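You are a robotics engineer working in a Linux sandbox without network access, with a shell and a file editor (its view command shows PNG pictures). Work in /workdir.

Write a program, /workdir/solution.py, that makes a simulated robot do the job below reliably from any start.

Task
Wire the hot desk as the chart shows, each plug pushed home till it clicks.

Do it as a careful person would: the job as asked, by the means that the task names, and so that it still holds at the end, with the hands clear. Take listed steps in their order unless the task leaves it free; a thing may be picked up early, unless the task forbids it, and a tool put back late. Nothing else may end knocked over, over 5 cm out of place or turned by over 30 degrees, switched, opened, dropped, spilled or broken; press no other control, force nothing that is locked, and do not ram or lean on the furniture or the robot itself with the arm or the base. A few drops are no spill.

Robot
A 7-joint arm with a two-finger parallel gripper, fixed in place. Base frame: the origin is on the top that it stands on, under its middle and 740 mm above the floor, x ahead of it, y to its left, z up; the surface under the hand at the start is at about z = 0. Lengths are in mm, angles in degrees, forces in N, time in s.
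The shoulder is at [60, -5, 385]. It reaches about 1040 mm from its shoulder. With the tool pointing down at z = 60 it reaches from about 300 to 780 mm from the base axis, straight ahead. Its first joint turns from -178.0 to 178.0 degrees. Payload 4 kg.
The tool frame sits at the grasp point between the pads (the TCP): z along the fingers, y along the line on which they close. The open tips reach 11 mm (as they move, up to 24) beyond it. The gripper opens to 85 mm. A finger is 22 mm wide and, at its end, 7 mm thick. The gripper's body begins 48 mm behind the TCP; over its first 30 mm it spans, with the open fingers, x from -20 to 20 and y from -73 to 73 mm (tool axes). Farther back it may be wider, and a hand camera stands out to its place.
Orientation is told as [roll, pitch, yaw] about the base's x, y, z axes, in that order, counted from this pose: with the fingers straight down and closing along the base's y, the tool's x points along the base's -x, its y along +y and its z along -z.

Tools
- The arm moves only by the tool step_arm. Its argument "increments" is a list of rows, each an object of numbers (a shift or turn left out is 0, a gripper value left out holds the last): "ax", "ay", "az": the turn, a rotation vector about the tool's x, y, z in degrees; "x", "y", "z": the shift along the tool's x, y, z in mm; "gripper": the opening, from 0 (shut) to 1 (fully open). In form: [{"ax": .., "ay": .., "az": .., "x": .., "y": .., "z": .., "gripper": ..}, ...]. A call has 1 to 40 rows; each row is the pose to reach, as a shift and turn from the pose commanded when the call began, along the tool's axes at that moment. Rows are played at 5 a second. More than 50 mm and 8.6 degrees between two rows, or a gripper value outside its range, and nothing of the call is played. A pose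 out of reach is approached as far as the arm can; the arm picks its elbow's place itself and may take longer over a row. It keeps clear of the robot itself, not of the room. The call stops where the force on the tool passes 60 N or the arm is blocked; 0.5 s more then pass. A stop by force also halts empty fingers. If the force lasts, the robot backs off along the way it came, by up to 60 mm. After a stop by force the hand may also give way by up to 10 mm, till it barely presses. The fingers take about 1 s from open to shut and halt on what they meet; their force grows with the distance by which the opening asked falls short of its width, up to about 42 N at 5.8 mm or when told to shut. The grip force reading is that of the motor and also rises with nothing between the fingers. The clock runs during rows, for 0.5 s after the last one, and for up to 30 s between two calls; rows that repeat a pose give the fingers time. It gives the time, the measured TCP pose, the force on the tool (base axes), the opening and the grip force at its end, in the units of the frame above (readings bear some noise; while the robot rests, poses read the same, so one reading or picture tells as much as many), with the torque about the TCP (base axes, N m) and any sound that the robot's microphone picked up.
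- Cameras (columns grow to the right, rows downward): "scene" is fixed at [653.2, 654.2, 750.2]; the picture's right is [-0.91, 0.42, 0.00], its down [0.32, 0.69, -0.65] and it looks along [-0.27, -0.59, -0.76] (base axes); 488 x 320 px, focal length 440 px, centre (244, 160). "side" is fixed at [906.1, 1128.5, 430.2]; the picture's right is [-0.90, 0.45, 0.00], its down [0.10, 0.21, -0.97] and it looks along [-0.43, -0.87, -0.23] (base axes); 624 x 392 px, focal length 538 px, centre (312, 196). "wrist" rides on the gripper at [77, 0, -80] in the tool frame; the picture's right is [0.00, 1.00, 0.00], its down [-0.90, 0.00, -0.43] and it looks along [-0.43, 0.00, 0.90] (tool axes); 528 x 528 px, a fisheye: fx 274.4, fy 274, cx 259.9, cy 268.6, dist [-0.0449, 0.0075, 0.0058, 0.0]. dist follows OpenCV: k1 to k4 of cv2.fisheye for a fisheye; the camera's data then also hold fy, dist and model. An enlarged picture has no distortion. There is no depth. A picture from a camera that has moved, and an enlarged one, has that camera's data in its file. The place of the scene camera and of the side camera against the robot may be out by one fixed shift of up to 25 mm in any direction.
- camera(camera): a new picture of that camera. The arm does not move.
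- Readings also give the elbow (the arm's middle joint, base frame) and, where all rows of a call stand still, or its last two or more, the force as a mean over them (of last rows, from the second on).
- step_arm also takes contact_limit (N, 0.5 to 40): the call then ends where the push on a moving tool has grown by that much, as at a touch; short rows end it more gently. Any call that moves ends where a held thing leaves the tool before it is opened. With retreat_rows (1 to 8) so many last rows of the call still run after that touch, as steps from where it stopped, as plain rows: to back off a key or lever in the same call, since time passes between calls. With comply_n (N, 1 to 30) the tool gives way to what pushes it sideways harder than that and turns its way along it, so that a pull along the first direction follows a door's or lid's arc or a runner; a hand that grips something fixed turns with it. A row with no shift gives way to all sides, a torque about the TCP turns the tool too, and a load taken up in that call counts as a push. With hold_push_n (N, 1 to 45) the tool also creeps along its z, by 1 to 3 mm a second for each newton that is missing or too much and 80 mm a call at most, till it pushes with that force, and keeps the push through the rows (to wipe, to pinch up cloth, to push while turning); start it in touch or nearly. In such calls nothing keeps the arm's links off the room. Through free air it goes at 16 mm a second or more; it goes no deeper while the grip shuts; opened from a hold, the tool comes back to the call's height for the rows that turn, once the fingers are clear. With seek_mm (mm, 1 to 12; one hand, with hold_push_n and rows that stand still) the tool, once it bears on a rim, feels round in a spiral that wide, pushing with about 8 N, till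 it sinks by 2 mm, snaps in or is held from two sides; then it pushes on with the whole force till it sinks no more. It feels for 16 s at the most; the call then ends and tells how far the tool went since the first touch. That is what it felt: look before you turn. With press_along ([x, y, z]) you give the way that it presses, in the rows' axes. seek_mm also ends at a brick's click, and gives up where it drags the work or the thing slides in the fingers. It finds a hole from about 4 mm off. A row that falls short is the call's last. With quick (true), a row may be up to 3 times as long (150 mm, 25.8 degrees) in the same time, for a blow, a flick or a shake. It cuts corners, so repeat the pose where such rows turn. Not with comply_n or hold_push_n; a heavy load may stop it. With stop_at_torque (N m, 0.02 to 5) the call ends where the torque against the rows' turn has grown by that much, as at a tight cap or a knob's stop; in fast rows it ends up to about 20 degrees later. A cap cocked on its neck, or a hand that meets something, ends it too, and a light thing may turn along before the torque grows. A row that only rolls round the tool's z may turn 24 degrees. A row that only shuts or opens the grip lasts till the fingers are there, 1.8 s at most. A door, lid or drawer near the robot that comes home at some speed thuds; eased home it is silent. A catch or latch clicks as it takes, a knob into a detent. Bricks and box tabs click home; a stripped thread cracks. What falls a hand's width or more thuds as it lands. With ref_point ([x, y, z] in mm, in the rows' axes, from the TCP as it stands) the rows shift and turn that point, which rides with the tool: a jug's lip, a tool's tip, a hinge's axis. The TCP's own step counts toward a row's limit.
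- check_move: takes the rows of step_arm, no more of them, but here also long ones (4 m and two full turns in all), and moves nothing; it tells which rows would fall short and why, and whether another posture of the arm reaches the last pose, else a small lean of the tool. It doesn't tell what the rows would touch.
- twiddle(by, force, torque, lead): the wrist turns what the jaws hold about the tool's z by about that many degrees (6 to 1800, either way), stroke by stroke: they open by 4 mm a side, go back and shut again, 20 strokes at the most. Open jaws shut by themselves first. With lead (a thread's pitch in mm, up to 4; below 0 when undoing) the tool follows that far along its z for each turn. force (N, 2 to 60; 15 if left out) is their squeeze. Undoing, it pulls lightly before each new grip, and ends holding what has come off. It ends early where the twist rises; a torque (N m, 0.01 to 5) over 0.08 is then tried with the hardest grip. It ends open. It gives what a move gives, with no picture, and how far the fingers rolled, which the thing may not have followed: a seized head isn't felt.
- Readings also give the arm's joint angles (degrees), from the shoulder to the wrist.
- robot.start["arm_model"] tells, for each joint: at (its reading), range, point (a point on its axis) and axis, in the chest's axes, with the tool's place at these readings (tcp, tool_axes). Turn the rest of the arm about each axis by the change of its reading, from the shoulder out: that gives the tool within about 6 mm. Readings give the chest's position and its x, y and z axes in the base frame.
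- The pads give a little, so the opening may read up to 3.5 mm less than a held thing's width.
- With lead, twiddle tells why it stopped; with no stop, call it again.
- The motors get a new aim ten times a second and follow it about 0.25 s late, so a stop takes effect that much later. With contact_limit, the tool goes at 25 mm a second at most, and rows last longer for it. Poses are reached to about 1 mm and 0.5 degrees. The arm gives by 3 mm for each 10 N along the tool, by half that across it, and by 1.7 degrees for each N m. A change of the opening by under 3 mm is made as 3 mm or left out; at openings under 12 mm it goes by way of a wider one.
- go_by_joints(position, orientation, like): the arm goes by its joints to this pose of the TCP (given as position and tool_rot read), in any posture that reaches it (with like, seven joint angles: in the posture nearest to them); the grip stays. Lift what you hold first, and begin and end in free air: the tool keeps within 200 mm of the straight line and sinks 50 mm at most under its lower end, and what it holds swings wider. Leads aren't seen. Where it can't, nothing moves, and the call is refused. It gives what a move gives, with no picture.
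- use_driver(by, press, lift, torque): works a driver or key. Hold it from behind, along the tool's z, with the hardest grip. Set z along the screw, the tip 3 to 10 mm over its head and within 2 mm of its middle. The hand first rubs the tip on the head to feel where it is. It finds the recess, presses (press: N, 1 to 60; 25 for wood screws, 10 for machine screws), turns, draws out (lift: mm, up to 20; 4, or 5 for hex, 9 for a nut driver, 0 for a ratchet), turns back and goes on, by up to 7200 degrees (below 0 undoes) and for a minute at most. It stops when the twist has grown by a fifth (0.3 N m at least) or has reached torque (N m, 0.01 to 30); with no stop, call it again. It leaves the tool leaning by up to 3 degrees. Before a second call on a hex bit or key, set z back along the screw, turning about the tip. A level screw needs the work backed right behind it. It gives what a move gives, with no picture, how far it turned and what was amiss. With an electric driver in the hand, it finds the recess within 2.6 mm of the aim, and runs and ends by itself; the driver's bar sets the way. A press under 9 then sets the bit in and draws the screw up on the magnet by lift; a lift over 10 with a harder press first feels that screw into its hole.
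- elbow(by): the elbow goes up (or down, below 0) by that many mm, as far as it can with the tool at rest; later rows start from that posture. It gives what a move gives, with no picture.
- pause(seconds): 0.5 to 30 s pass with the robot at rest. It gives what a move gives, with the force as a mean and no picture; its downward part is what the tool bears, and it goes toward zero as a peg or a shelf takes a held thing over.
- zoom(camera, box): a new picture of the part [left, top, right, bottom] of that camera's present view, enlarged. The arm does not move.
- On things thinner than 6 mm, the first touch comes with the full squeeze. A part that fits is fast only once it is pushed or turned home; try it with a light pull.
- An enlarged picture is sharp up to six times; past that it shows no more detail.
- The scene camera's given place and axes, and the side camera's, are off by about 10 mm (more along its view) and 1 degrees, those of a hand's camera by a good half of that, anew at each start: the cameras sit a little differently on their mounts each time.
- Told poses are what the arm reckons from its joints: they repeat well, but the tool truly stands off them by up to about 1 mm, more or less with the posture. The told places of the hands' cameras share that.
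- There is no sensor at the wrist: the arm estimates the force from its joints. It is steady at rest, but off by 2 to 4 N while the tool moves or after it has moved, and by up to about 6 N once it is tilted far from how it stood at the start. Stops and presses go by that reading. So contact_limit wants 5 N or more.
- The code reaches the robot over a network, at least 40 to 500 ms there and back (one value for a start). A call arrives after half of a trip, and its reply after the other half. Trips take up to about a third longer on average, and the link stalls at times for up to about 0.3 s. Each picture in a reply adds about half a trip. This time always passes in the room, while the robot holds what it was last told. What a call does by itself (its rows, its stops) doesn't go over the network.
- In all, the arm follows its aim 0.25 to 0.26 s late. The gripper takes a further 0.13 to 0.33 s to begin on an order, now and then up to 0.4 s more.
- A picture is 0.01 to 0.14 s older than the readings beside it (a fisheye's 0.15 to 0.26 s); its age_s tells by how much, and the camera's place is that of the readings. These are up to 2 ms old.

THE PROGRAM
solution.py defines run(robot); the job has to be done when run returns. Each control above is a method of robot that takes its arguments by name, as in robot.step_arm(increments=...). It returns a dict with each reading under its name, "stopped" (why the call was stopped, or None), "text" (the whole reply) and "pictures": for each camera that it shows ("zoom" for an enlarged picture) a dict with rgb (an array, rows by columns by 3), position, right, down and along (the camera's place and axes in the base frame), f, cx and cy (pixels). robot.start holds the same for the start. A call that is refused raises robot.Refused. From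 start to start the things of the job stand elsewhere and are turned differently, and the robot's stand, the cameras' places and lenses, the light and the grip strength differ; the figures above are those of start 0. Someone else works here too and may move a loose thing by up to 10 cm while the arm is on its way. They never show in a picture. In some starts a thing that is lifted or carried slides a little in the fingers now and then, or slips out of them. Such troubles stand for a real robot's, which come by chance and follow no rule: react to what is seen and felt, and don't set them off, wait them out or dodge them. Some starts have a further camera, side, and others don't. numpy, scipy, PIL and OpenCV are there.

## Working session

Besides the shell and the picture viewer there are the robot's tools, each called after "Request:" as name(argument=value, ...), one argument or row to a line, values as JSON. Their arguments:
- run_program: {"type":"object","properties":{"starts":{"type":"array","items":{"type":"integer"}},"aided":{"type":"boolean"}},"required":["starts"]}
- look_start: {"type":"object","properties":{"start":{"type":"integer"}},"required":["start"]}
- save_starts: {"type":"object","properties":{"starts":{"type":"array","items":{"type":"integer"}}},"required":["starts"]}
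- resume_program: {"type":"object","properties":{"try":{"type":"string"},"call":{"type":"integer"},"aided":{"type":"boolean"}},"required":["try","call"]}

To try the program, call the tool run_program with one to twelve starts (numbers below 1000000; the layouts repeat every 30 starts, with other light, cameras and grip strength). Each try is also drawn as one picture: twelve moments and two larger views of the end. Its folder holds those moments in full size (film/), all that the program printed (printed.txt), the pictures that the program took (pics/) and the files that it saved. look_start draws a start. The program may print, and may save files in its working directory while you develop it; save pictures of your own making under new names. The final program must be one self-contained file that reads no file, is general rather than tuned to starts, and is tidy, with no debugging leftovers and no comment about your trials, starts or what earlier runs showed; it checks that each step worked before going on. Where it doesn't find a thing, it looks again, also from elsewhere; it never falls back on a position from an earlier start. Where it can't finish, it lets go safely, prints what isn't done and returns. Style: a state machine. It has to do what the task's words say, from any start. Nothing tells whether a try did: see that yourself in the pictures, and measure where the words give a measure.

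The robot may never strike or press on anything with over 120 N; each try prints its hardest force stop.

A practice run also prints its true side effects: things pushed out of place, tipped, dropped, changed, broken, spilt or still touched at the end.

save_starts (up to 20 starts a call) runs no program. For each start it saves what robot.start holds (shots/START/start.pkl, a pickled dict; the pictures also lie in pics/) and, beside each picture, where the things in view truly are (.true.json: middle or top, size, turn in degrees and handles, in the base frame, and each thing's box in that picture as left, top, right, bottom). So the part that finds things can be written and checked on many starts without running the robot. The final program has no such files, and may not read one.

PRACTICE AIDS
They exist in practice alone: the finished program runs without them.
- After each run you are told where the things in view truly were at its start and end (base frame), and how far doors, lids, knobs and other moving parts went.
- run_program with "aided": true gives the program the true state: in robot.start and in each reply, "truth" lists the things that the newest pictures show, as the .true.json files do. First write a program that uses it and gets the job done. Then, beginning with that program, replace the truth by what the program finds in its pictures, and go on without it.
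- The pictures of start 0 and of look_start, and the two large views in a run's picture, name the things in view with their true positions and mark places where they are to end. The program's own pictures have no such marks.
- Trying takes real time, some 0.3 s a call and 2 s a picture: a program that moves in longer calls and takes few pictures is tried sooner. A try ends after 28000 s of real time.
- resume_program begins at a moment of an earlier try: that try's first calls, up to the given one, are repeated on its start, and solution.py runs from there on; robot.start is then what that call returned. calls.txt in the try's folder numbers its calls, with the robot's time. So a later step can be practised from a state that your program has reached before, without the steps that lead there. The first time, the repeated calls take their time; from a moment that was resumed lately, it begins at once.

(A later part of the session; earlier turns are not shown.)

View /workdir/v/sc2.png

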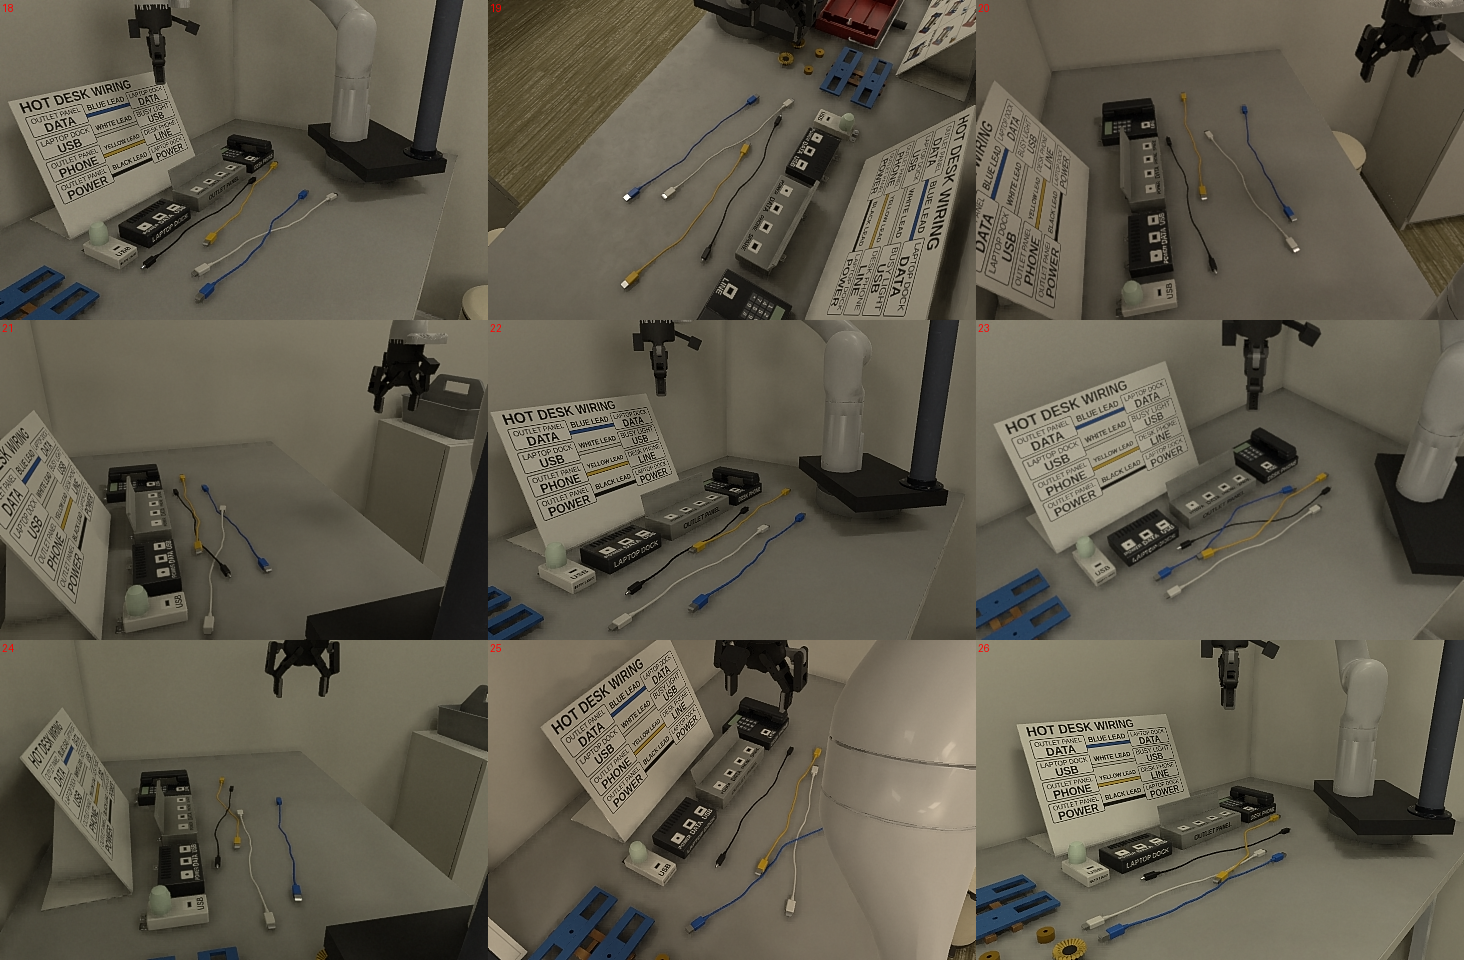

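```bash
cd /workdir; cat > base.py <<'EOF'
import numpy as np, cv2, pickle
from scipy.spatial.transform import Rotation as Rot
R0=np.diag([-1.,1.,-1.])
def rot_of(rpy): return Rot.from_euler('xyz',rpy,degrees=True).as_matrix()@R0
def rpy_of(R): return Rot.from_matrix(R@R0.T).as_euler('xyz',degrees=True)
def unit(v):
    v=np.asarray(v,float); return v/np.linalg.norm(v)
def ray(pic,u,v):
    x=(u-pic['cx'])/pic['f']; y=(v-pic['cy'])/pic.get('fy',pic['f'])
    if pic.get('model')=='fisheye':
        td=np.hypot(x,y); t=td; k=pic['dist']
        for _ in range(8): t=td/(1+k[0]*t**2+k[1]*t**4+k[2]*t**6+k[3]*t**8)
        s=np.sin(t)/max(td,1e-9); d=np.array([x*s,y*s,np.cos(t)])
    else: d=unit([x,y,1])
    return d[0]*np.array(pic['right'])+d[1]*np.array(pic['down'])+d[2]*np.array(pic['along'])
def hit(pic,u,v,z):
    d=ray(pic,u,v); p=np.array(pic['position']); return p+d*(z-p[2])/d[2]
def project(pic,P):
    d=np.asarray(P,float)-np.array(pic['position'])
    x=d@np.array(pic['right']); y=d@np.array(pic['down']); z=d@np.array(pic['along'])
    if pic.get('model')=='fisheye':
        r=np.hypot(x,y); t=np.arctan2(r,z); k=pic['dist']
        s=t*(1+k[0]*t**2+k[1]*t**4+k[2]*t**6+k[3]*t**8)/np.maximum(r,1e-9)
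    else: s=1/np.maximum(z,1e-6)
    return np.stack([pic['cx']+pic['f']*x*s,pic['cy']+pic.get('fy',pic['f'])*y*s],-1)
class Arm:
    def __init__(s,robot):
        s.robot=robot; s.take(robot.start); s.p=s.mp.copy(); s.R=s.mR.copy()
    def take(s,r):
        s.r=r; s.mp=np.array(r['position'],float); s.mR=rot_of(r['tool_rot'])
    def rows(s,p,R,g=None,mm=45,deg=8):
        d=s.R.T@(np.asarray(p,float)-s.p); w=Rot.from_matrix(s.R.T@R).as_rotvec(degrees=True)
        n=max(1,int(np.ceil(max(np.linalg.norm(d)/mm,np.linalg.norm(w)/deg))))
        out=[]
        for i in range(1,n+1):
            a=i/n; r=dict(x=d[0]*a,y=d[1]*a,z=d[2]*a,ax=w[0]*a,ay=w[1]*a,az=w[2]*a)
            r={k:float(v) for k,v in r.items()}
            if g is not None: r['gripper']=g
            out.append(r)
        return out
    def move(s,p,R=None,g=None,mm=45,deg=8,hold=0,**kw):
        R=s.R if R is None else R
        rows=s.rows(p,R,g,mm,deg); rows+=[rows[-1]]*hold
        r=s.robot.step_arm(increments=rows[:40],**kw); s.take(r)
        if r['stopped'] or len(rows)>40: s.p=s.mp.copy(); s.R=s.mR.copy()
        else: s.p=np.array(p,float); s.R=R.copy()
        return r
def yawR(y): return rot_of([0,0,y])
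def campose(target,dist,yaw,tilt=0):
    """tool pose so the wrist camera looks straight down on target"""
    R=Rot.from_euler('z',yaw,degrees=True).as_matrix()@rot_of([0,25.4+tilt,0])
    along=R@np.array([-0.43,0,0.903])
    c=np.array(target,float)-along*dist
    return c-R@np.array([77,0,-80.]),R
def zoom_at(robot,pic,P,half):
    u,v=project(pic,P)
    return robot.zoom(camera='wrist',box=[float(u-half),float(v-half),float(u+half),float(v+half)])
EOF
python3 -c "
from base import *
s=pickle.load(open('shots/0/start.pkl','rb')); p=s['pictures']['scene']
for n,(u,v) in dict(light=(122,266),dpow=(143,229),ddata=(153,210),dusb=(163,192),ppow=(181,160),pdata=(191,143),pphone=(201,128)).items(): print(n,hit(p,u,v,35).round())
print(campose([500,0,30],200,0))
"
cat > ex1.py <<'EOF'
def run(robot):
    a=Arm(robot)
    def look(T,d,yaw,half=44):
        p,R=campose(T,d,yaw)
        r=a.move(p,R); print(r['text']); print(list(r['pictures'].keys()),list(r.keys()))
        pic=robot.camera(camera='wrist')['pictures']['wrist']
        z=zoom_at(robot,pic,T,half); print(z['text']); print({k:(v if k!='rgb' else v.shape) for k,v in z['pictures']['zoom'].items()})
    look([590,165,35],200,-45,80)
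    look([670,260,35],200,-45)
    look([480,40,35],200,-45,90)
    look([464,339,7],160,-45)
    look([540,286,7],160,-45)
    look([598,254,7],160,-45)
EOF
cat base.py ex1.py > solution.py
```

```text
light [697. 235.  35.]
dpow [641. 177.  35.]
ddata [611. 144.  35.]
dusb [580. 110.  35.]
ppow [518.  46.  35.]
pdata [482.   8.  35.]
pphone [445. -25.  35.]
(array([535.02085678,   0.        , 124.73594666]), array([[-0.90333529,  0.        , -0.42893513],
       [ 0.        ,  1.        ,  0.        ],
       [ 0.42893513,  0.        , -0.90333529]]))
```

Request:
run_program(
  starts=[0],
)

```text
start 0: the program ran to its end; ended at 19 s after 18 calls; force stops 0; side effects: none; picture: runs/003_start0/film.png
truly, at the start (base frame, mm): blue lead middle [346.0, 177.0, 4.0]; blue plug middle [464.0, 339.0, 7.0], turned -42.0 degrees; blue plug middle [229.0, 15.0, 7.0], turned 138.0 degrees; white lead middle [369.0, 186.0, 2.0]; white plug middle [540.0, 286.0, 5.0], turned -54.0 degrees; white plug middle [202.0, 82.0, 5.0], turned 132.0 degrees; yellow lead middle [311.0, -13.0, 3.0]; yellow plug middle [416.0, 160.0, 7.0], turned -31.0 degrees; yellow plug middle [207.0, -187.0, 7.0], turned 149.0 degrees; black lead middle [469.0, 100.0, 3.0]; black plug middle [598.0, 254.0, 6.0], turned -40.0 degrees; black plug middle [340.0, -54.0, 6.0], turned 140.0 degrees; wiring chart middle [678.0, -80.0, 140.0], turned -137.0 degrees; thumb nut middle [728.0, 424.0, 7.0], turned 45.0 degrees; corner brush middle [677.0, 476.0, 11.0], turned 45.0 degrees
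truly, at the end (base frame, mm): blue lead middle [346.0, 177.0, 4.0]; blue plug middle [464.0, 339.0, 7.0], turned -42.0 degrees; blue plug middle [229.0, 15.0, 7.0], turned 138.0 degrees; white lead middle [369.0, 186.0, 2.0]; white plug middle [540.0, 286.0, 5.0], turned -54.0 degrees; white plug middle [202.0, 82.0, 5.0], turned 132.0 degrees; yellow lead middle [311.0, -13.0, 3.0]; yellow plug middle [416.0, 160.0, 7.0], turned -31.0 degrees; yellow plug middle [207.0, -187.0, 7.0], turned 149.0 degrees; black lead middle [469.0, 100.0, 3.0]; black plug middle [598.0, 254.0, 6.0], turned -40.0 degrees; black plug middle [340.0, -54.0, 6.0], turned 140.0 degrees; thumb nut middle [728.0, 424.0, 7.0], turned 45.0 degrees; corner brush middle [677.0, 476.0, 11.0], turned 45.0 degrees; axle plate middle [817.0, 392.0, 14.0], turned -45.0 degrees; plate rest middle [849.0, 360.0, 5.0], turned -135.0 degrees
, -100.0]
chest position: [-0.0, -0.0, 384.7]
chest axes: [[1.0, 0.0, 0.0], [0.0, 1.0, 0.0], [0.0, 0.0, 1.0]]
[] ['stopped', 'text', 'time_s', 'position', 'tool_rot', 'force', 'ft_torque', 'gripper_width', 'grip_force', 'joint angles', 'elbow', "joints allow a turn about the tool's z of", 'chest position', 'chest axes', 'pictures']
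5.84 times; it has an f, cx and cy of its own
{'position': array([459.1, 334.5, 166.5]), 'right': array([0.7077, 0.7065, 0.0012]), 'down': array([ 0.7065, -0.7078,  0.0024]), 'along': array([ 2.5e-03, -8.0e-04, -1.0e+00]), 'f': 1602.5, 'cx': 197.0, 'cy': 266.9, 'age_s': 0.236, 'rgb': (528, 528, 3)}
time_s: 16.2
position: [559.7, 257.4, 61.3]
tool_rot: [0.1, 25.3, -45.0]
force: [-0.5, -1.7, 0.0]
ft_torque: [0.43, -0.14, -0.07]
gripper_width: 85.2
grip_force: 0.1
joint angles: [3.7, 69.3, -25.6, 66.1, 2.1, 59.5, 117.7]
elbow: [452.0, 20.1, 536.2]
joints allow a turn about the tool's z of: [330.0, -90.0]
chest position: [-0.0, -0.0, 384.7]
chest axes: [[1.0, 0.0, 0.0], [0.0, 1.0, 0.0], [0.0, 0.0, 1.0]]
[] ['stopped', 'text', 'time_s', 'position', 'tool_rot', 'force', 'ft_torque', 'gripper_width', 'grip_force', 'joint angles', 'elbow', "joints allow a turn about the tool's z of", 'chest position', 'chest axes', 'pictures']
5.84 times; it has an f, cx and cy of its own
{'position': array([533.8, 283. , 167.2]), 'right': array([0.7078, 0.7064, 0.0014]), 'down': array([ 0.7064, -0.7078,  0.0027]), 'along': array([ 2.9e-03, -9.0e-04, -1.0e+00]), 'f': 1602.5, 'cx': 199.4, 'cy': 244.3, 'age_s': 0.22, 'rgb': (528, 528, 3)}
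time_s: 18.3
position: [617.5, 225.2, 62.5]
tool_rot: [0.1, 25.5, -45.0]
force: [-0.1, -0.5, 1.9]
ft_torque: [-0.12, -0.14, -0.02]
gripper_width: 85.2
grip_force: 0.1
joint angles: [2.4, 74.9, -25.2, 50.2, 3.1, 70.9, 121.1]
elbow: [465.0, 11.0, 496.8]
joints allow a turn about the tool's z of: [320.0, -70.0]
chest position: [-0.0, -0.0, 384.7]
chest axes: [[1.0, 0.0, 0.0], [0.0, 1.0, 0.0], [0.0, 0.0, 1.0]]
[] ['stopped', 'text', 'time_s', 'position', 'tool_rot', 'force', 'ft_torque', 'gripper_width', 'grip_force', 'joint angles', 'elbow', "joints allow a turn about the tool's z of", 'chest position', 'chest axes', 'pictures']
5.84 times; it has an f, cx and cy of its own
{'position': array([591.7, 250.7, 167.4]), 'right': array([0.7079, 0.7063, 0.0015]), 'down': array([ 0.7063, -0.7079,  0.0025]), 'along': array([ 2.8e-03, -7.0e-04, -1.0e+00]), 'f': 1602.5, 'cx': 197.4, 'cy': 246.6, 'age_s': 0.222, 'rgb': (528, 528, 3)}
```

```bash
cd /workdir; ls runs/003_start0 runs/003_start0/*/; cat runs/003_start0/calls.txt | cut -c1-200; cat > mont.py <<'EOF'
import sys
from PIL import Image, ImageDraw
import os
out=sys.argv[1]; cols=int(sys.argv[2]); sz=int(sys.argv[3]); fs=sys.argv[4:]
ims=[Image.open(f).convert('RGB') for f in fs]
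h=max(int(sz*i.height/i.width) for i in ims)
W=Image.new('RGB',(cols*sz,((len(fs)+cols-1)//cols)*h))
for i,(f,im) in enumerate(zip(fs,ims)):
    im=im.resize((sz,int(sz*im.height/im.width)),Image.LANCZOS)
    ImageDraw.Draw(im).text((2,2),os.path.basename(f),fill=(255,0,0))
    W.paste(im,((i%cols)*sz,(i//cols)*h))
W.save(out)
EOF
python3 mont.py v/a.png 3 528 runs/003_start0/pics/*zoom*.png;  python3 mont.py v/b.png 3 528 $(ls runs/003_start0/pics/*wrist*.png | tail -6 | head -3)
```

```text
runs/003_start0:
calls.txt
film
film.png
pics
printed.txt
solution.py

runs/003_start0/film/:
00_0s.png
01_0s.png
02_5s.png
03_5s.png
04_5s.png
05_13s.png
06_13s.png
07_18s.png
08_18s.png
09_18s.png
10_19s.png
11_19s.png

runs/003_start0/pics/:
000_scene.json
000_scene.png
000_side.json
000_side.png
000_wrist.json
000_wrist.png
002_wrist.json
002_wrist.png
003_zoom.json
003_zoom.png
006_wrist.json
006_wrist.png
007_zoom.json
007_zoom.png
009_wrist.json
009_wrist.png
010_zoom.json
010_zoom.png
013_wrist.json
013_wrist.png
014_zoom.json
014_zoom.png
016_wrist.json
016_wrist.png
017_zoom.json
017_zoom.png
020_wrist.json
020_wrist.png
021_zoom.json
021_zoom.png
1 2.1 s step_arm
2 2.4 s camera
3 2.9 s zoom
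4 5.1 s step_arm
5 5.3 s camera
6 5.8 s zoom
7 9.0 s step_arm
8 9.3 s camera
9 9.8 s zoom
10 12.9 s step_arm
11 13.2 s camera
12 13.7 s zoom
13 16.2 s step_arm
14 16.5 s camera
15 16.9 s zoom
16 18.3 s step_arm
17 18.6 s camera
18 19.0 s zoom
```

View /workdir/v/a.png

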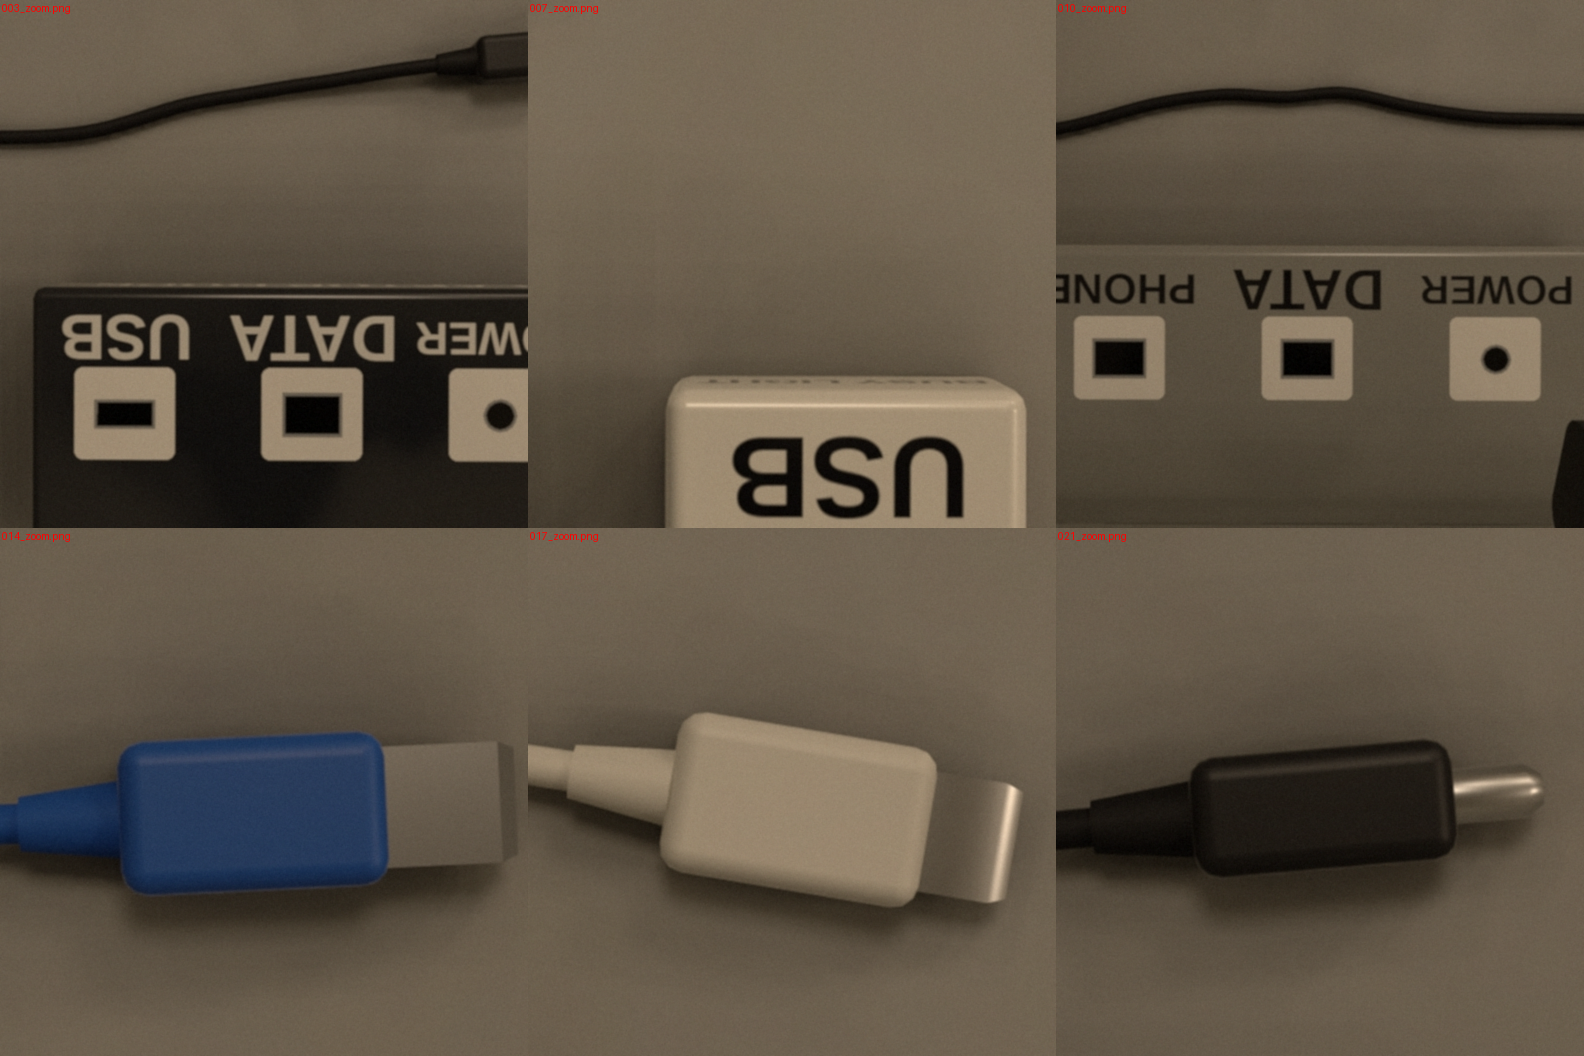

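View /workdir/v/b.png

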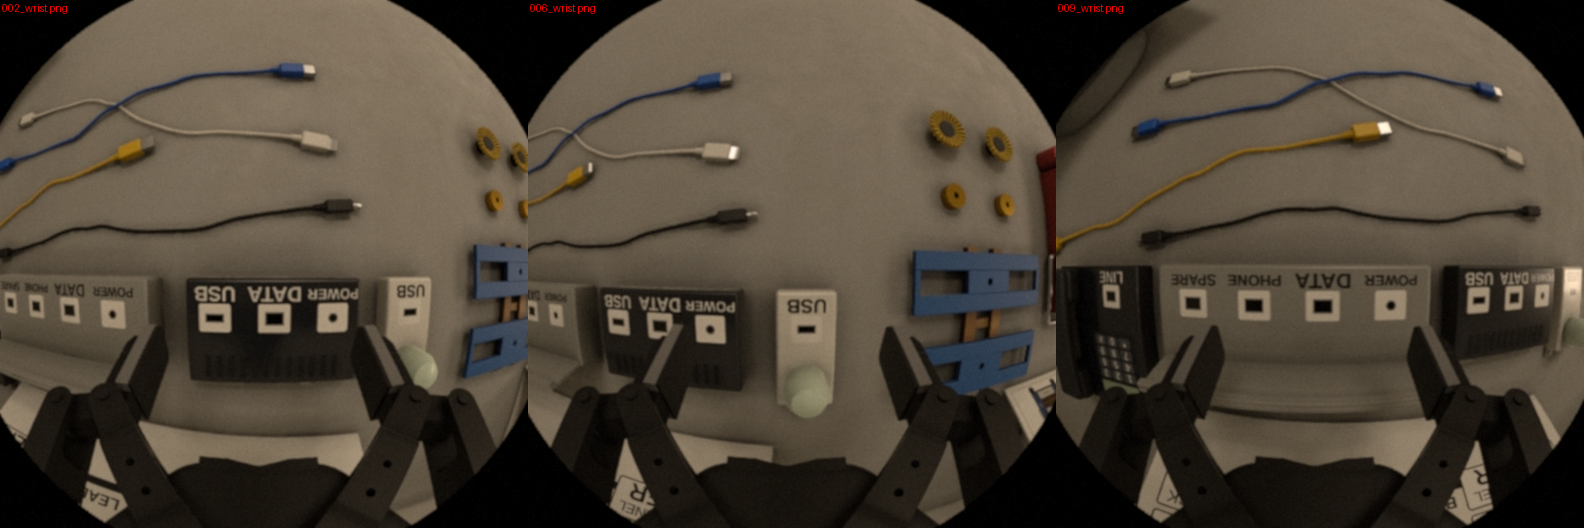

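```bash
cd /workdir; cat > ex2.py <<'EOF'
def run(robot):
    a=Arm(robot); L=[]
    def look(T,d,yaw,tilt,targets,half):
        p,R=campose(T,d,yaw,tilt)
        r=a.move(p,R,hold=2); print(r['position'],r['tool_rot'],r['joint angles'],r['stopped'])
        pic=robot.camera(camera='wrist')['pictures']['wrist']
        L.append(dict(p=a.mp,R=a.mR,pic=pic,full=True))
        for t in targets:
            try:
                z=zoom_at(robot,pic,t,half)['pictures']['zoom']
                L.append(dict(p=a.mp,R=a.mR,pic=z,full=False))
            except robot.Refused as e: print(e)
    light=[697,235,30]; dock=[611,144,30]; panel=[463,-8,40]; phone=[360,-120,30]
    look(np.array(dock)+[-15,15,0],260,-45,0,[light,dock,panel],75)
    look(np.array(panel)+[-45,-15,0],260,-45,0,[dock,panel,phone],105)
    look(np.array(dock)+[-15,15,0],260,-45,-35,[light,dock,panel],75)
    look(np.array(panel)+[-45,-15,0],260,-45,-35,[dock,panel,phone],105)
    look(np.array(panel)+[0,0,0],300,45,-25,[dock,panel,phone],90)
    look(np.array(dock)+[0,0,0],300,45,-25,[light,dock,panel],75)
    look(np.array(dock)+[0,0,0],300,-135,-25,[light,dock,panel],75)
    look(np.array(panel)+[0,0,0],300,-135,-25,[dock,panel,phone],90)
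    pickle.dump(L,open('views.pkl','wb'))
    # gripper pictures
    a.move([450,250,150],yawR(-116),g=0.18,hold=6)
    s=robot.camera(camera='side')['pictures']['side']
    u,v=project(s,a.mp+[0,0,80]); robot.zoom(camera='side',box=[u-95,v-65,u+95,v+65])
    robot.camera(camera='wrist')
    a.move([450,250,150],yawR(-26),hold=3)
    robot.zoom(camera='side',box=[u-95,v-65,u+95,v+65])
    a.move([450,250,150],yawR(-26),g=0.4,hold=5)
    robot.zoom(camera='side',box=[u-95,v-65,u+95,v+65])
    robot.zoom(camera='side',box=[340,140,540,260])
EOF
cat base.py ex2.py > solution.py
```

```text
(no output)
```

Request:
run_program(
  starts=[0],
)

```text
start 0: the program ran to its end; ended at 50 s after 49 calls; force stops 0; side effects: none; picture: runs/004_start0/film.png
truly, at the start (base frame, mm): blue lead middle [346.0, 177.0, 4.0]; blue plug middle [464.0, 339.0, 7.0], turned -42.0 degrees; blue plug middle [229.0, 15.0, 7.0], turned 138.0 degrees; white lead middle [369.0, 186.0, 2.0]; white plug middle [540.0, 286.0, 5.0], turned -54.0 degrees; white plug middle [202.0, 82.0, 5.0], turned 132.0 degrees; yellow lead middle [311.0, -13.0, 3.0]; yellow plug middle [416.0, 160.0, 7.0], turned -31.0 degrees; yellow plug middle [207.0, -187.0, 7.0], turned 149.0 degrees; black lead middle [469.0, 100.0, 3.0]; black plug middle [598.0, 254.0, 6.0], turned -40.0 degrees; black plug middle [340.0, -54.0, 6.0], turned 140.0 degrees; wiring chart middle [678.0, -80.0, 140.0], turned -137.0 degrees; thumb nut middle [728.0, 424.0, 7.0], turned 45.0 degrees; corner brush middle [677.0, 476.0, 11.0], turned 45.0 degrees
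truly, at the end (base frame, mm): blue lead middle [346.0, 177.0, 4.0]; blue plug middle [464.0, 339.0, 7.0], turned -42.0 degrees; blue plug middle [229.0, 15.0, 7.0], turned 138.0 degrees; white lead middle [369.0, 186.0, 2.0]; white plug middle [540.0, 286.0, 5.0], turned -54.0 degrees; white plug middle [202.0, 82.0, 5.0], turned 132.0 degrees; yellow lead middle [311.0, -13.0, 3.0]; yellow plug middle [416.0, 160.0, 7.0], turned -31.0 degrees; yellow plug middle [207.0, -187.0, 7.0], turned 149.0 degrees; black lead middle [469.0, 100.0, 3.0]; black plug middle [598.0, 254.0, 6.0], turned -40.0 degrees; black plug middle [340.0, -54.0, 6.0], turned 140.0 degrees; corner brush middle [677.0, 476.0, 11.0], turned 45.0 degrees; thumb nut middle [728.0, 424.0, 7.0], turned 45.0 degrees; wiring chart middle [678.0, -80.0, 140.0], turned -137.0 degrees; axle plate middle [817.0, 392.0, 14.0], turned -45.0 degrees
[620.3, 134.2, 184.6] [0.0, 25.4, -45.0] [-7.9, 64.7, -31.9, 51.9, 7.8, 82.7, 122.1] None
-3.9219878028621338 is not a number from 0 to 528
[442.6, -47.9, 194.7] [0.0, 25.4, -45.0] [-37.3, 47.0, -34.3, 93.6, 10.1, 66.6, 137.0] None
567.1834866524322 is not a number from 0 to 528
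[553.4, 202.3, 177.1] [-0.1, -9.8, -45.0] [18.0, 43.9, -16.0, 89.6, 27.8, 48.4, 86.7] None
[375.0, 19.9, 187.3] [-0.1, -9.8, -45.0] [0.8, 22.0, -13.4, 133.6, 34.9, 23.7, 90.0] None
563.3425929316172 is not a number from 0 to 528
[427.6, -43.5, 231.0] [-0.2, 0.4, 45.0] [-53.9, 51.2, -80.3, 114.0, 56.2, 68.4, 175.0] None
[574.7, 108.7, 221.3] [-0.2, 0.5, 44.9] [-21.1, 61.3, -72.0, 83.3, 58.7, 78.2, 170.7] None
-7.379999217551045 is not a number from 0 to 528
[646.4, 179.8, 221.2] [0.0, 0.5, -134.8] [1.7, 54.9, -35.4, 62.3, 30.0, 70.6, 10.7] None
[498.9, 27.6, 231.6] [0.0, 0.5, -134.8] [-23.3, 35.7, -40.2, 102.0, 28.1, 52.3, 16.2] None
-16.68072784172108 is not a number from 0 to 528
```

```bash
cd /workdir; ls runs/004_start0 runs/004_start0/pics | tr '\n' ' '; python3 mont.py v/a.png 2 700 $(ls runs/004_start0/pics/*zoom*.png | tail -4);  python3 mont.py v/b.png 5 300 $(ls runs/004_start0/pics/*zoom*.png | head -19) $(ls runs/004_start0/pics/*wrist*.png | tail -1)
```

```text
runs/004_start0: calls.txt film film.png pics printed.txt solution.py views.pkl  runs/004_start0/pics: 000_scene.json 000_scene.png 000_side.json 000_side.png 000_wrist.json 000_wrist.png 002_wrist.json 002_wrist.png 003_zoom.json 003_zoom.png 004_zoom.json 004_zoom.png 007_wrist.json 007_wrist.png 008_zoom.json 008_zoom.png 009_zoom.json 009_zoom.png 011_wrist.json 011_wrist.png 012_zoom.json 012_zoom.png 014_zoom.json 014_zoom.png 015_zoom.json 015_zoom.png 017_wrist.json 017_wrist.png 018_zoom.json 018_zoom.png 019_zoom.json 019_zoom.png 022_wrist.json 022_wrist.png 023_zoom.json 023_zoom.png 024_zoom.json 024_zoom.png 025_zoom.json 025_zoom.png 028_wrist.json 028_wrist.png 029_zoom.json 029_zoom.png 030_zoom.json 030_zoom.png 033_wrist.json 033_wrist.png 034_zoom.json 034_zoom.png 035_zoom.json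 035_zoom.png 036_zoom.json 036_zoom.png 038_wrist.json 038_wrist.png 039_zoom.json 039_zoom.png 041_zoom.json 041_zoom.png 043_side.json 043_side.png 044_zoom.json 044_zoom.png 045_wrist.json 045_wrist.png 048_zoom.json 048_zoom.png 051_zoom.json 051_zoom.png 052_zoom.json 052_zoom.png 
```

View /workdir/v/a.png

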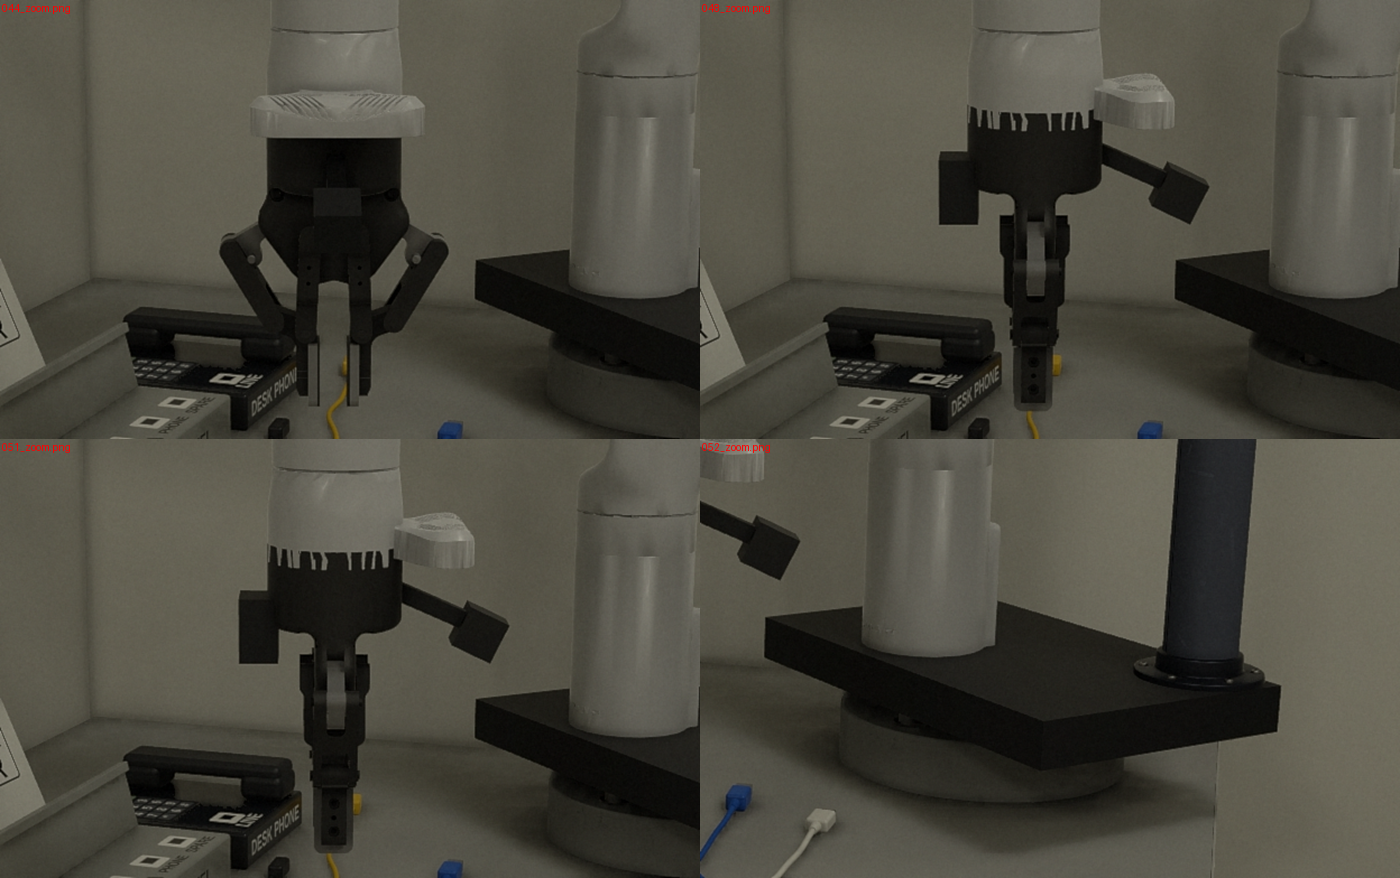

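View /workdir/v/b.png

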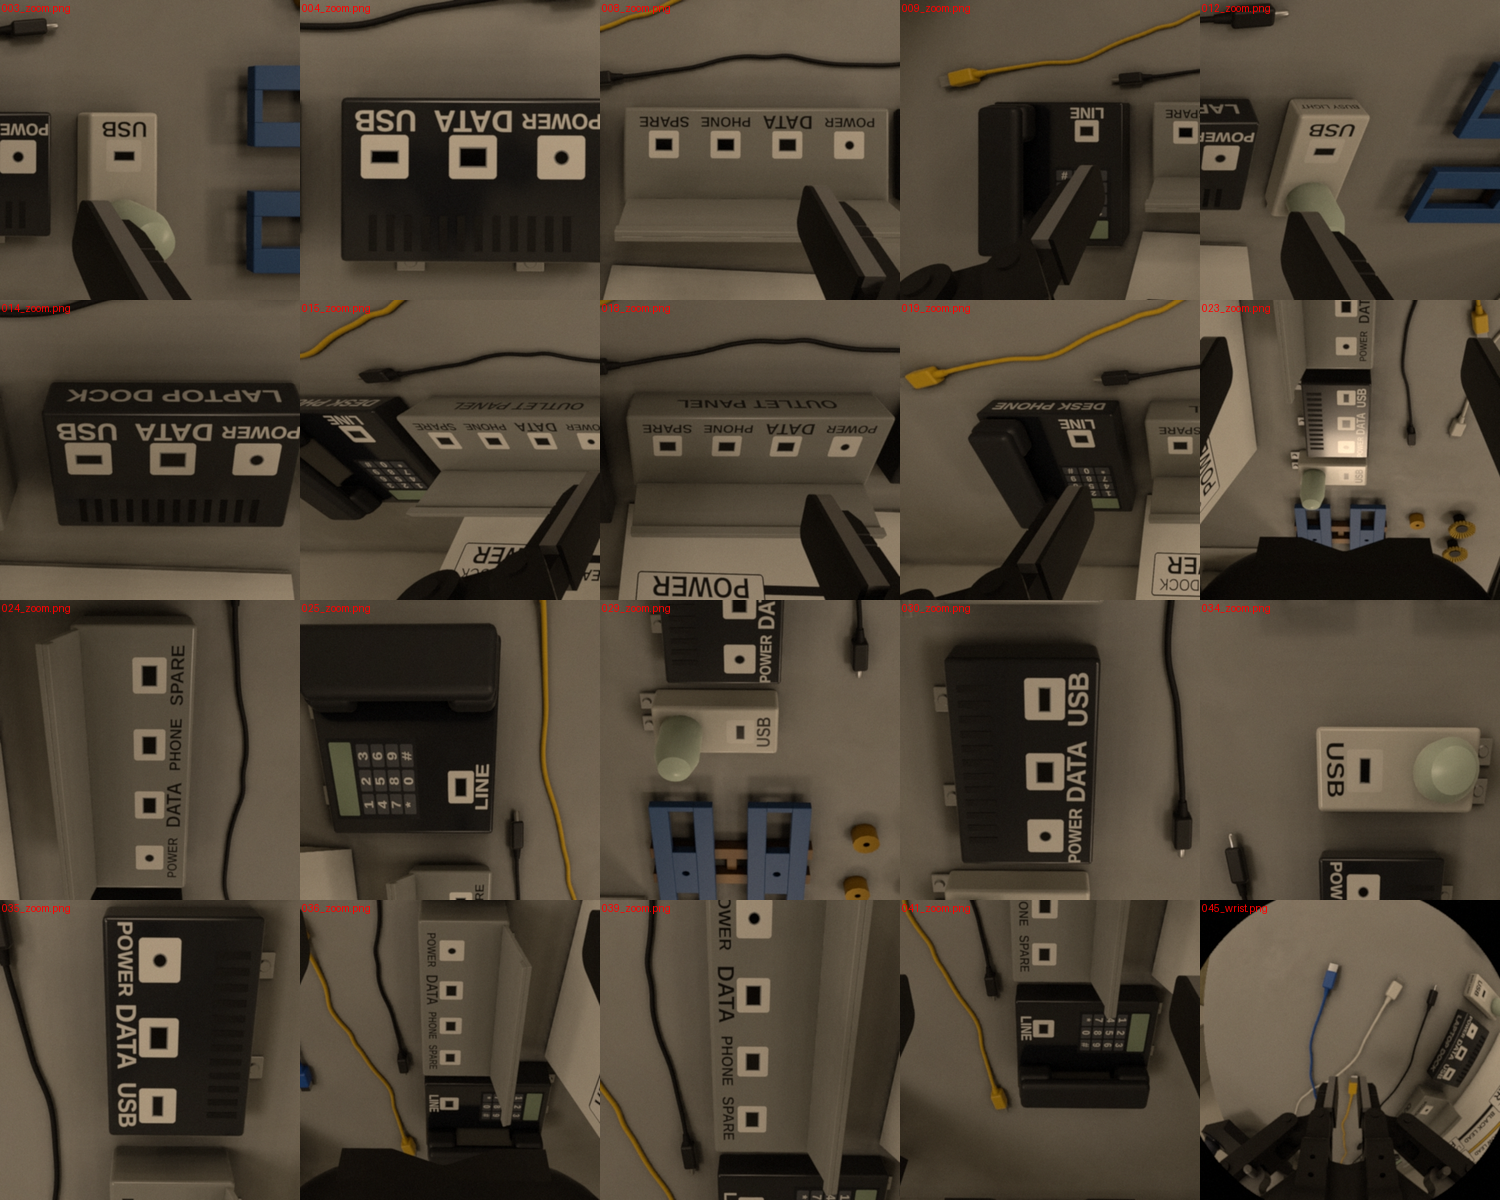

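```bash
cd /workdir; cat > an1.py <<'EOF'
from base import *
from scipy.optimize import least_squares
L=[l for l in pickle.load(open('runs/004_start0/views.pkl','rb')) if not l['full']]
def rectify(pic,C,yaw,half,ppm):
    n=int(2*half*ppm); g=(np.arange(n)-(n-1)/2)/ppm
    c,s=np.cos(np.radians(yaw)),np.sin(np.radians(yaw))
    ex=np.array([c,s,0]); ey=np.array([s,-c,0])
    P=np.asarray(C,float)+g[None,:,None]*ex+g[:,None,None]*ey
    uv=project(pic,P).astype(np.float32)-0.5
    im=cv2.remap(pic['rgb'],uv[...,0],uv[...,1],cv2.INTER_CUBIC)
    return im,P
S=dict(light=[690,231,30],dpow=[641,177,30],ddata=[611,144,30],dusb=[580,110,30],ppow=[518,46,38],pdata=[482,8,38],pphone=[447,-28,38],pspare=[412,-64,38],line=[352,-125,30])
rows=[]
for k,C in S.items():
    row=[]
    for l in L:
        uv=project(l['pic'],C)
        if uv.min()>30 and uv.max()<498:
            im,P=rectify(l['pic'],C,45,35,2); row.append(im)
    row+= [np.zeros_like(row[0])]*(10-len(row)); rows.append(np.hstack(row[:10]))
cv2.imwrite('v/a.png',np.vstack(rows)[...,::-1])
EOF
python3 an1.py
```

```text
(no output)
```

View /workdir/v/a.png

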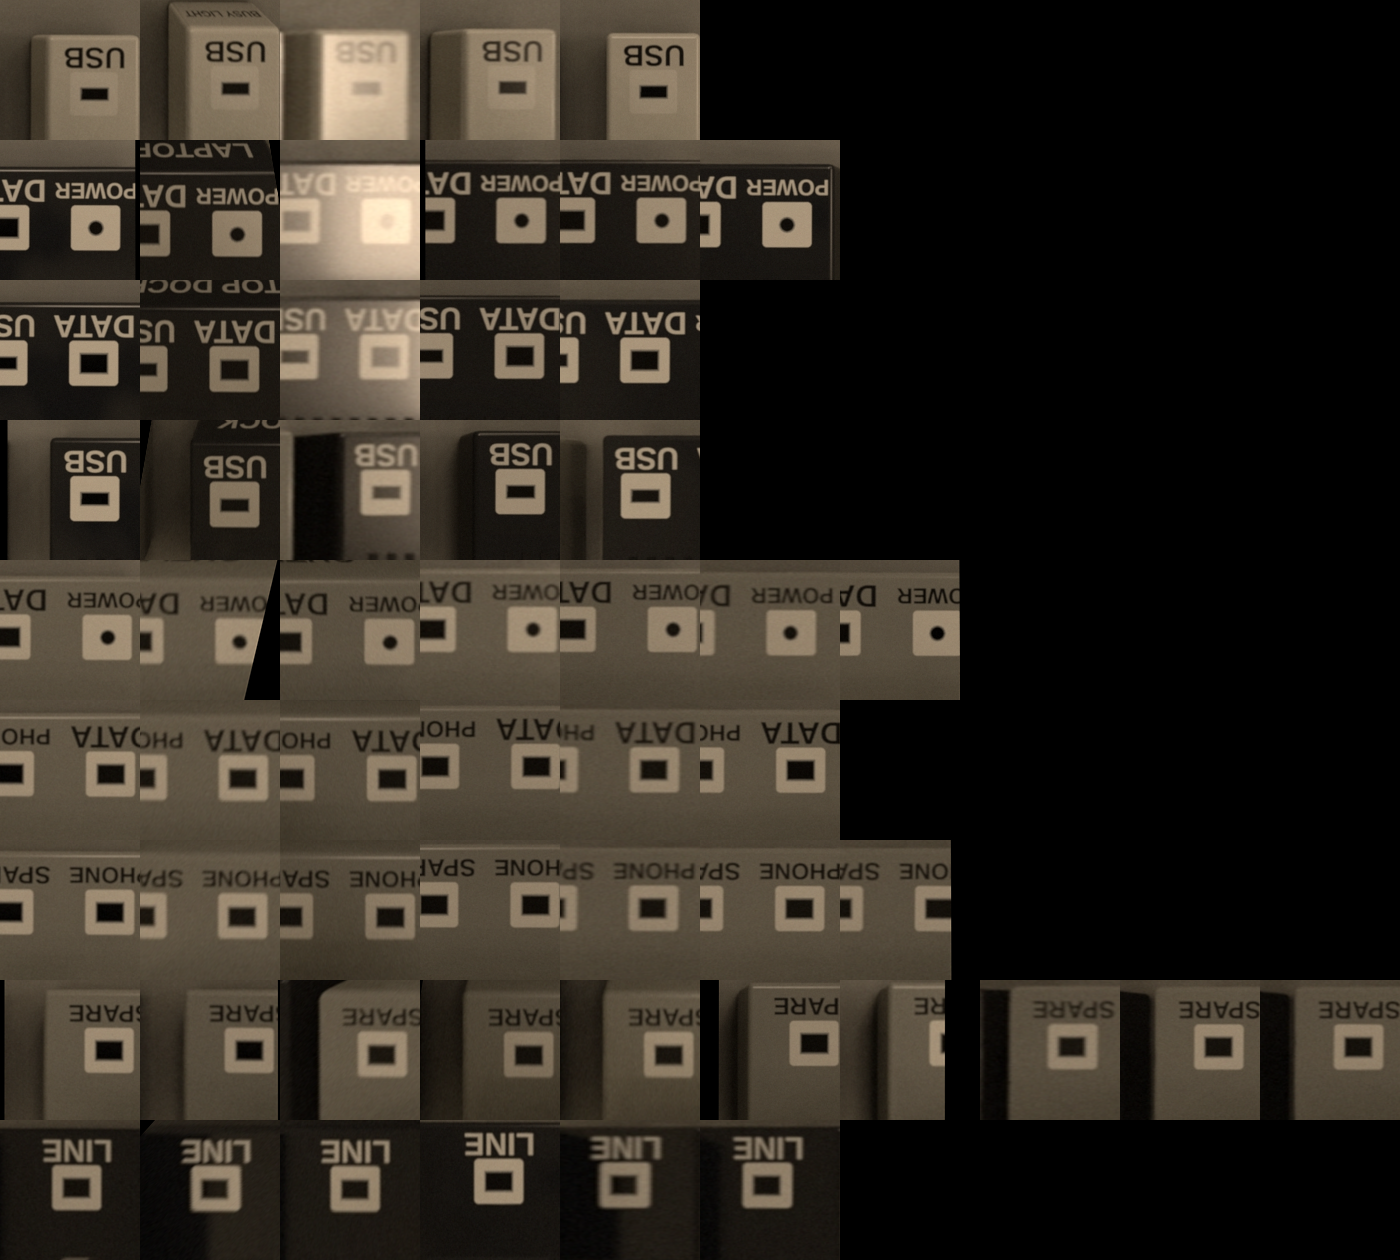

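```bash
cd /workdir; cat >> an1.py <<'EOF'
def find(pic,C):
    im,P=rectify(pic,C,45,18,8)
    g=im.astype(np.float32).mean(2)
    n=g.shape[0]; c=n//2
    core=cv2.GaussianBlur(g,(0,0),8)[c-60:c+60,c-60:c+60]; y,x=np.unravel_index(core.argmin(),core.shape); y+=c-60;x+=c-60
    lo=core.min(); hi=np.percentile(g[c-70:c+70,c-70:c+70],85)
    m=(g<(lo+hi)/2).astype(np.uint8); _,lab=cv2.connectedComponents(m); m=lab==lab[y,x]
    if not 20<m.sum()/64<200 or lo>0.5*hi: return None
    md=cv2.dilate(m.astype(np.uint8),np.ones((17,17)))>0
    w=np.clip((hi*0.9-g)/(hi*0.9-lo-5),0,1)*md
    Q=(P*w[...,None]).sum((0,1))/w.sum()
    return Q,m.sum()/64
off=dict(light=(12,11),dpow=(12,8),ddata=(12,8),dusb=(12,3),ppow=(19,3),pdata=(19,2),pphone=(19,-2),pspare=(19,0),line=(3,-2))
obs=[]; names=list(S)
ex=np.array([.707,.707,0]); ey=np.array([.707,-.707,0])
X0=np.array([np.array(S[k])+off[k][0]*ex+off[k][1]*ey for k in names])
for i,k in enumerate(names):
    for l in L:
        uv=project(l['pic'],X0[i])
        if uv.min()>40 and uv.max()<488:
            r=find(l['pic'],X0[i])
            if r is None: continue
            pic=l['pic']; obs.append((i,l['p'],l['R'],np.array(pic['position']),unit(r[0]-pic['position'])))
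print(len(obs))
def res(x):
    X=x[6:].reshape(-1,3); dR=Rot.from_rotvec(x[3:6],degrees=True).as_matrix(); out=[]
    for i,p,R,c,d in obs:
        c2=c+R@x[:3]; d2=R@dR@R.T@d
        e=X[i]-c2; out.append(e-d2*(e@d2))
    return np.concatenate(out)
s=least_squares(res,np.r_[np.zeros(6),X0.ravel()],loss='soft_l1',f_scale=0.5)
np.set_printoptions(precision=2,suppress=True,linewidth=150)
print(s.x[:6]); X=s.x[6:].reshape(-1,3)
for k,x in zip(names,X): print(k,x)
print(np.linalg.norm(np.diff(X[:,:2],axis=0),axis=1),np.degrees(np.arctan2(*np.diff(X[:,:2],axis=0).T[::-1])))
print(np.linalg.norm(s.fun.reshape(-1,3),axis=1))
cov=np.linalg.inv(s.jac.T@s.jac); print(np.sqrt(np.diag(cov))[:9])
for l in L[::3]:
    p=l['pic']; print(l['R'].T@(p['position']-l['p']), l['R'].T@p['right'], l['R'].T@p['along'])
pickle.dump((s.x[:6],dict(zip(names,X))),open('cal0.pkl','wb'))
EOF
python3 an1.py
```

```text
48
[ 2.16  0.18  1.03  0.26 -0.01 -0.03]
light [706.91 233.71  24.55]
dpow [653.62 180.7   32.66]
ddata [621.78 148.93  32.92]
dusb [589.95 117.08  32.78]
ppow [529.94  57.02  40.94]
pdata [494.57  21.74  40.93]
pphone [459.17 -13.59  40.95]
pspare [423.76 -48.88  40.88]
line [ 351.54 -120.94   30.95]
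[ 75.17  44.98  45.03  84.91  49.95  50.01  49.99 102.03] [-135.15 -135.07 -134.98 -134.97 -135.07 -135.06 -135.09 -135.07]
[0.1  0.29 0.42 0.09 0.05 0.37 0.23 0.2  0.11 0.07 0.26 0.26 0.1  0.14 0.31 0.21 0.24 0.06 0.16 0.2  0.06 0.07 0.15 0.12 0.13 0.25 0.08 0.14 0.08
 0.09 0.16 0.26 0.11 0.14 0.06 0.09 0.17 0.24 0.12 0.11 0.07 0.06 0.13 0.2  0.26 0.07 0.13 0.05]
[0.74 1.29 1.29 0.23 0.19 0.12 0.89 0.68 1.56]
[ 78.11   0.64 -79.92] [-0.  1.  0.] [-0.43 -0.    0.9 ]
[ 77.94   0.92 -79.89] [-0.  1.  0.] [-0.43 -0.    0.9 ]
[ 77.38   0.28 -80.45] [-0.  1.  0.] [-0.43 -0.    0.9 ]
[ 76.44   1.06 -80.67] [-0.  1.  0.] [-0.43 -0.    0.9 ]
[ 76.94   1.   -80.64] [0. 1. 0.] [-0.43 -0.    0.9 ]
[ 77.43  -0.93 -80.63] [0. 1. 0.] [-0.43 -0.    0.9 ]
[ 77.92  -0.86 -80.42] [0. 1. 0.] [-0.43 -0.    0.9 ]
```

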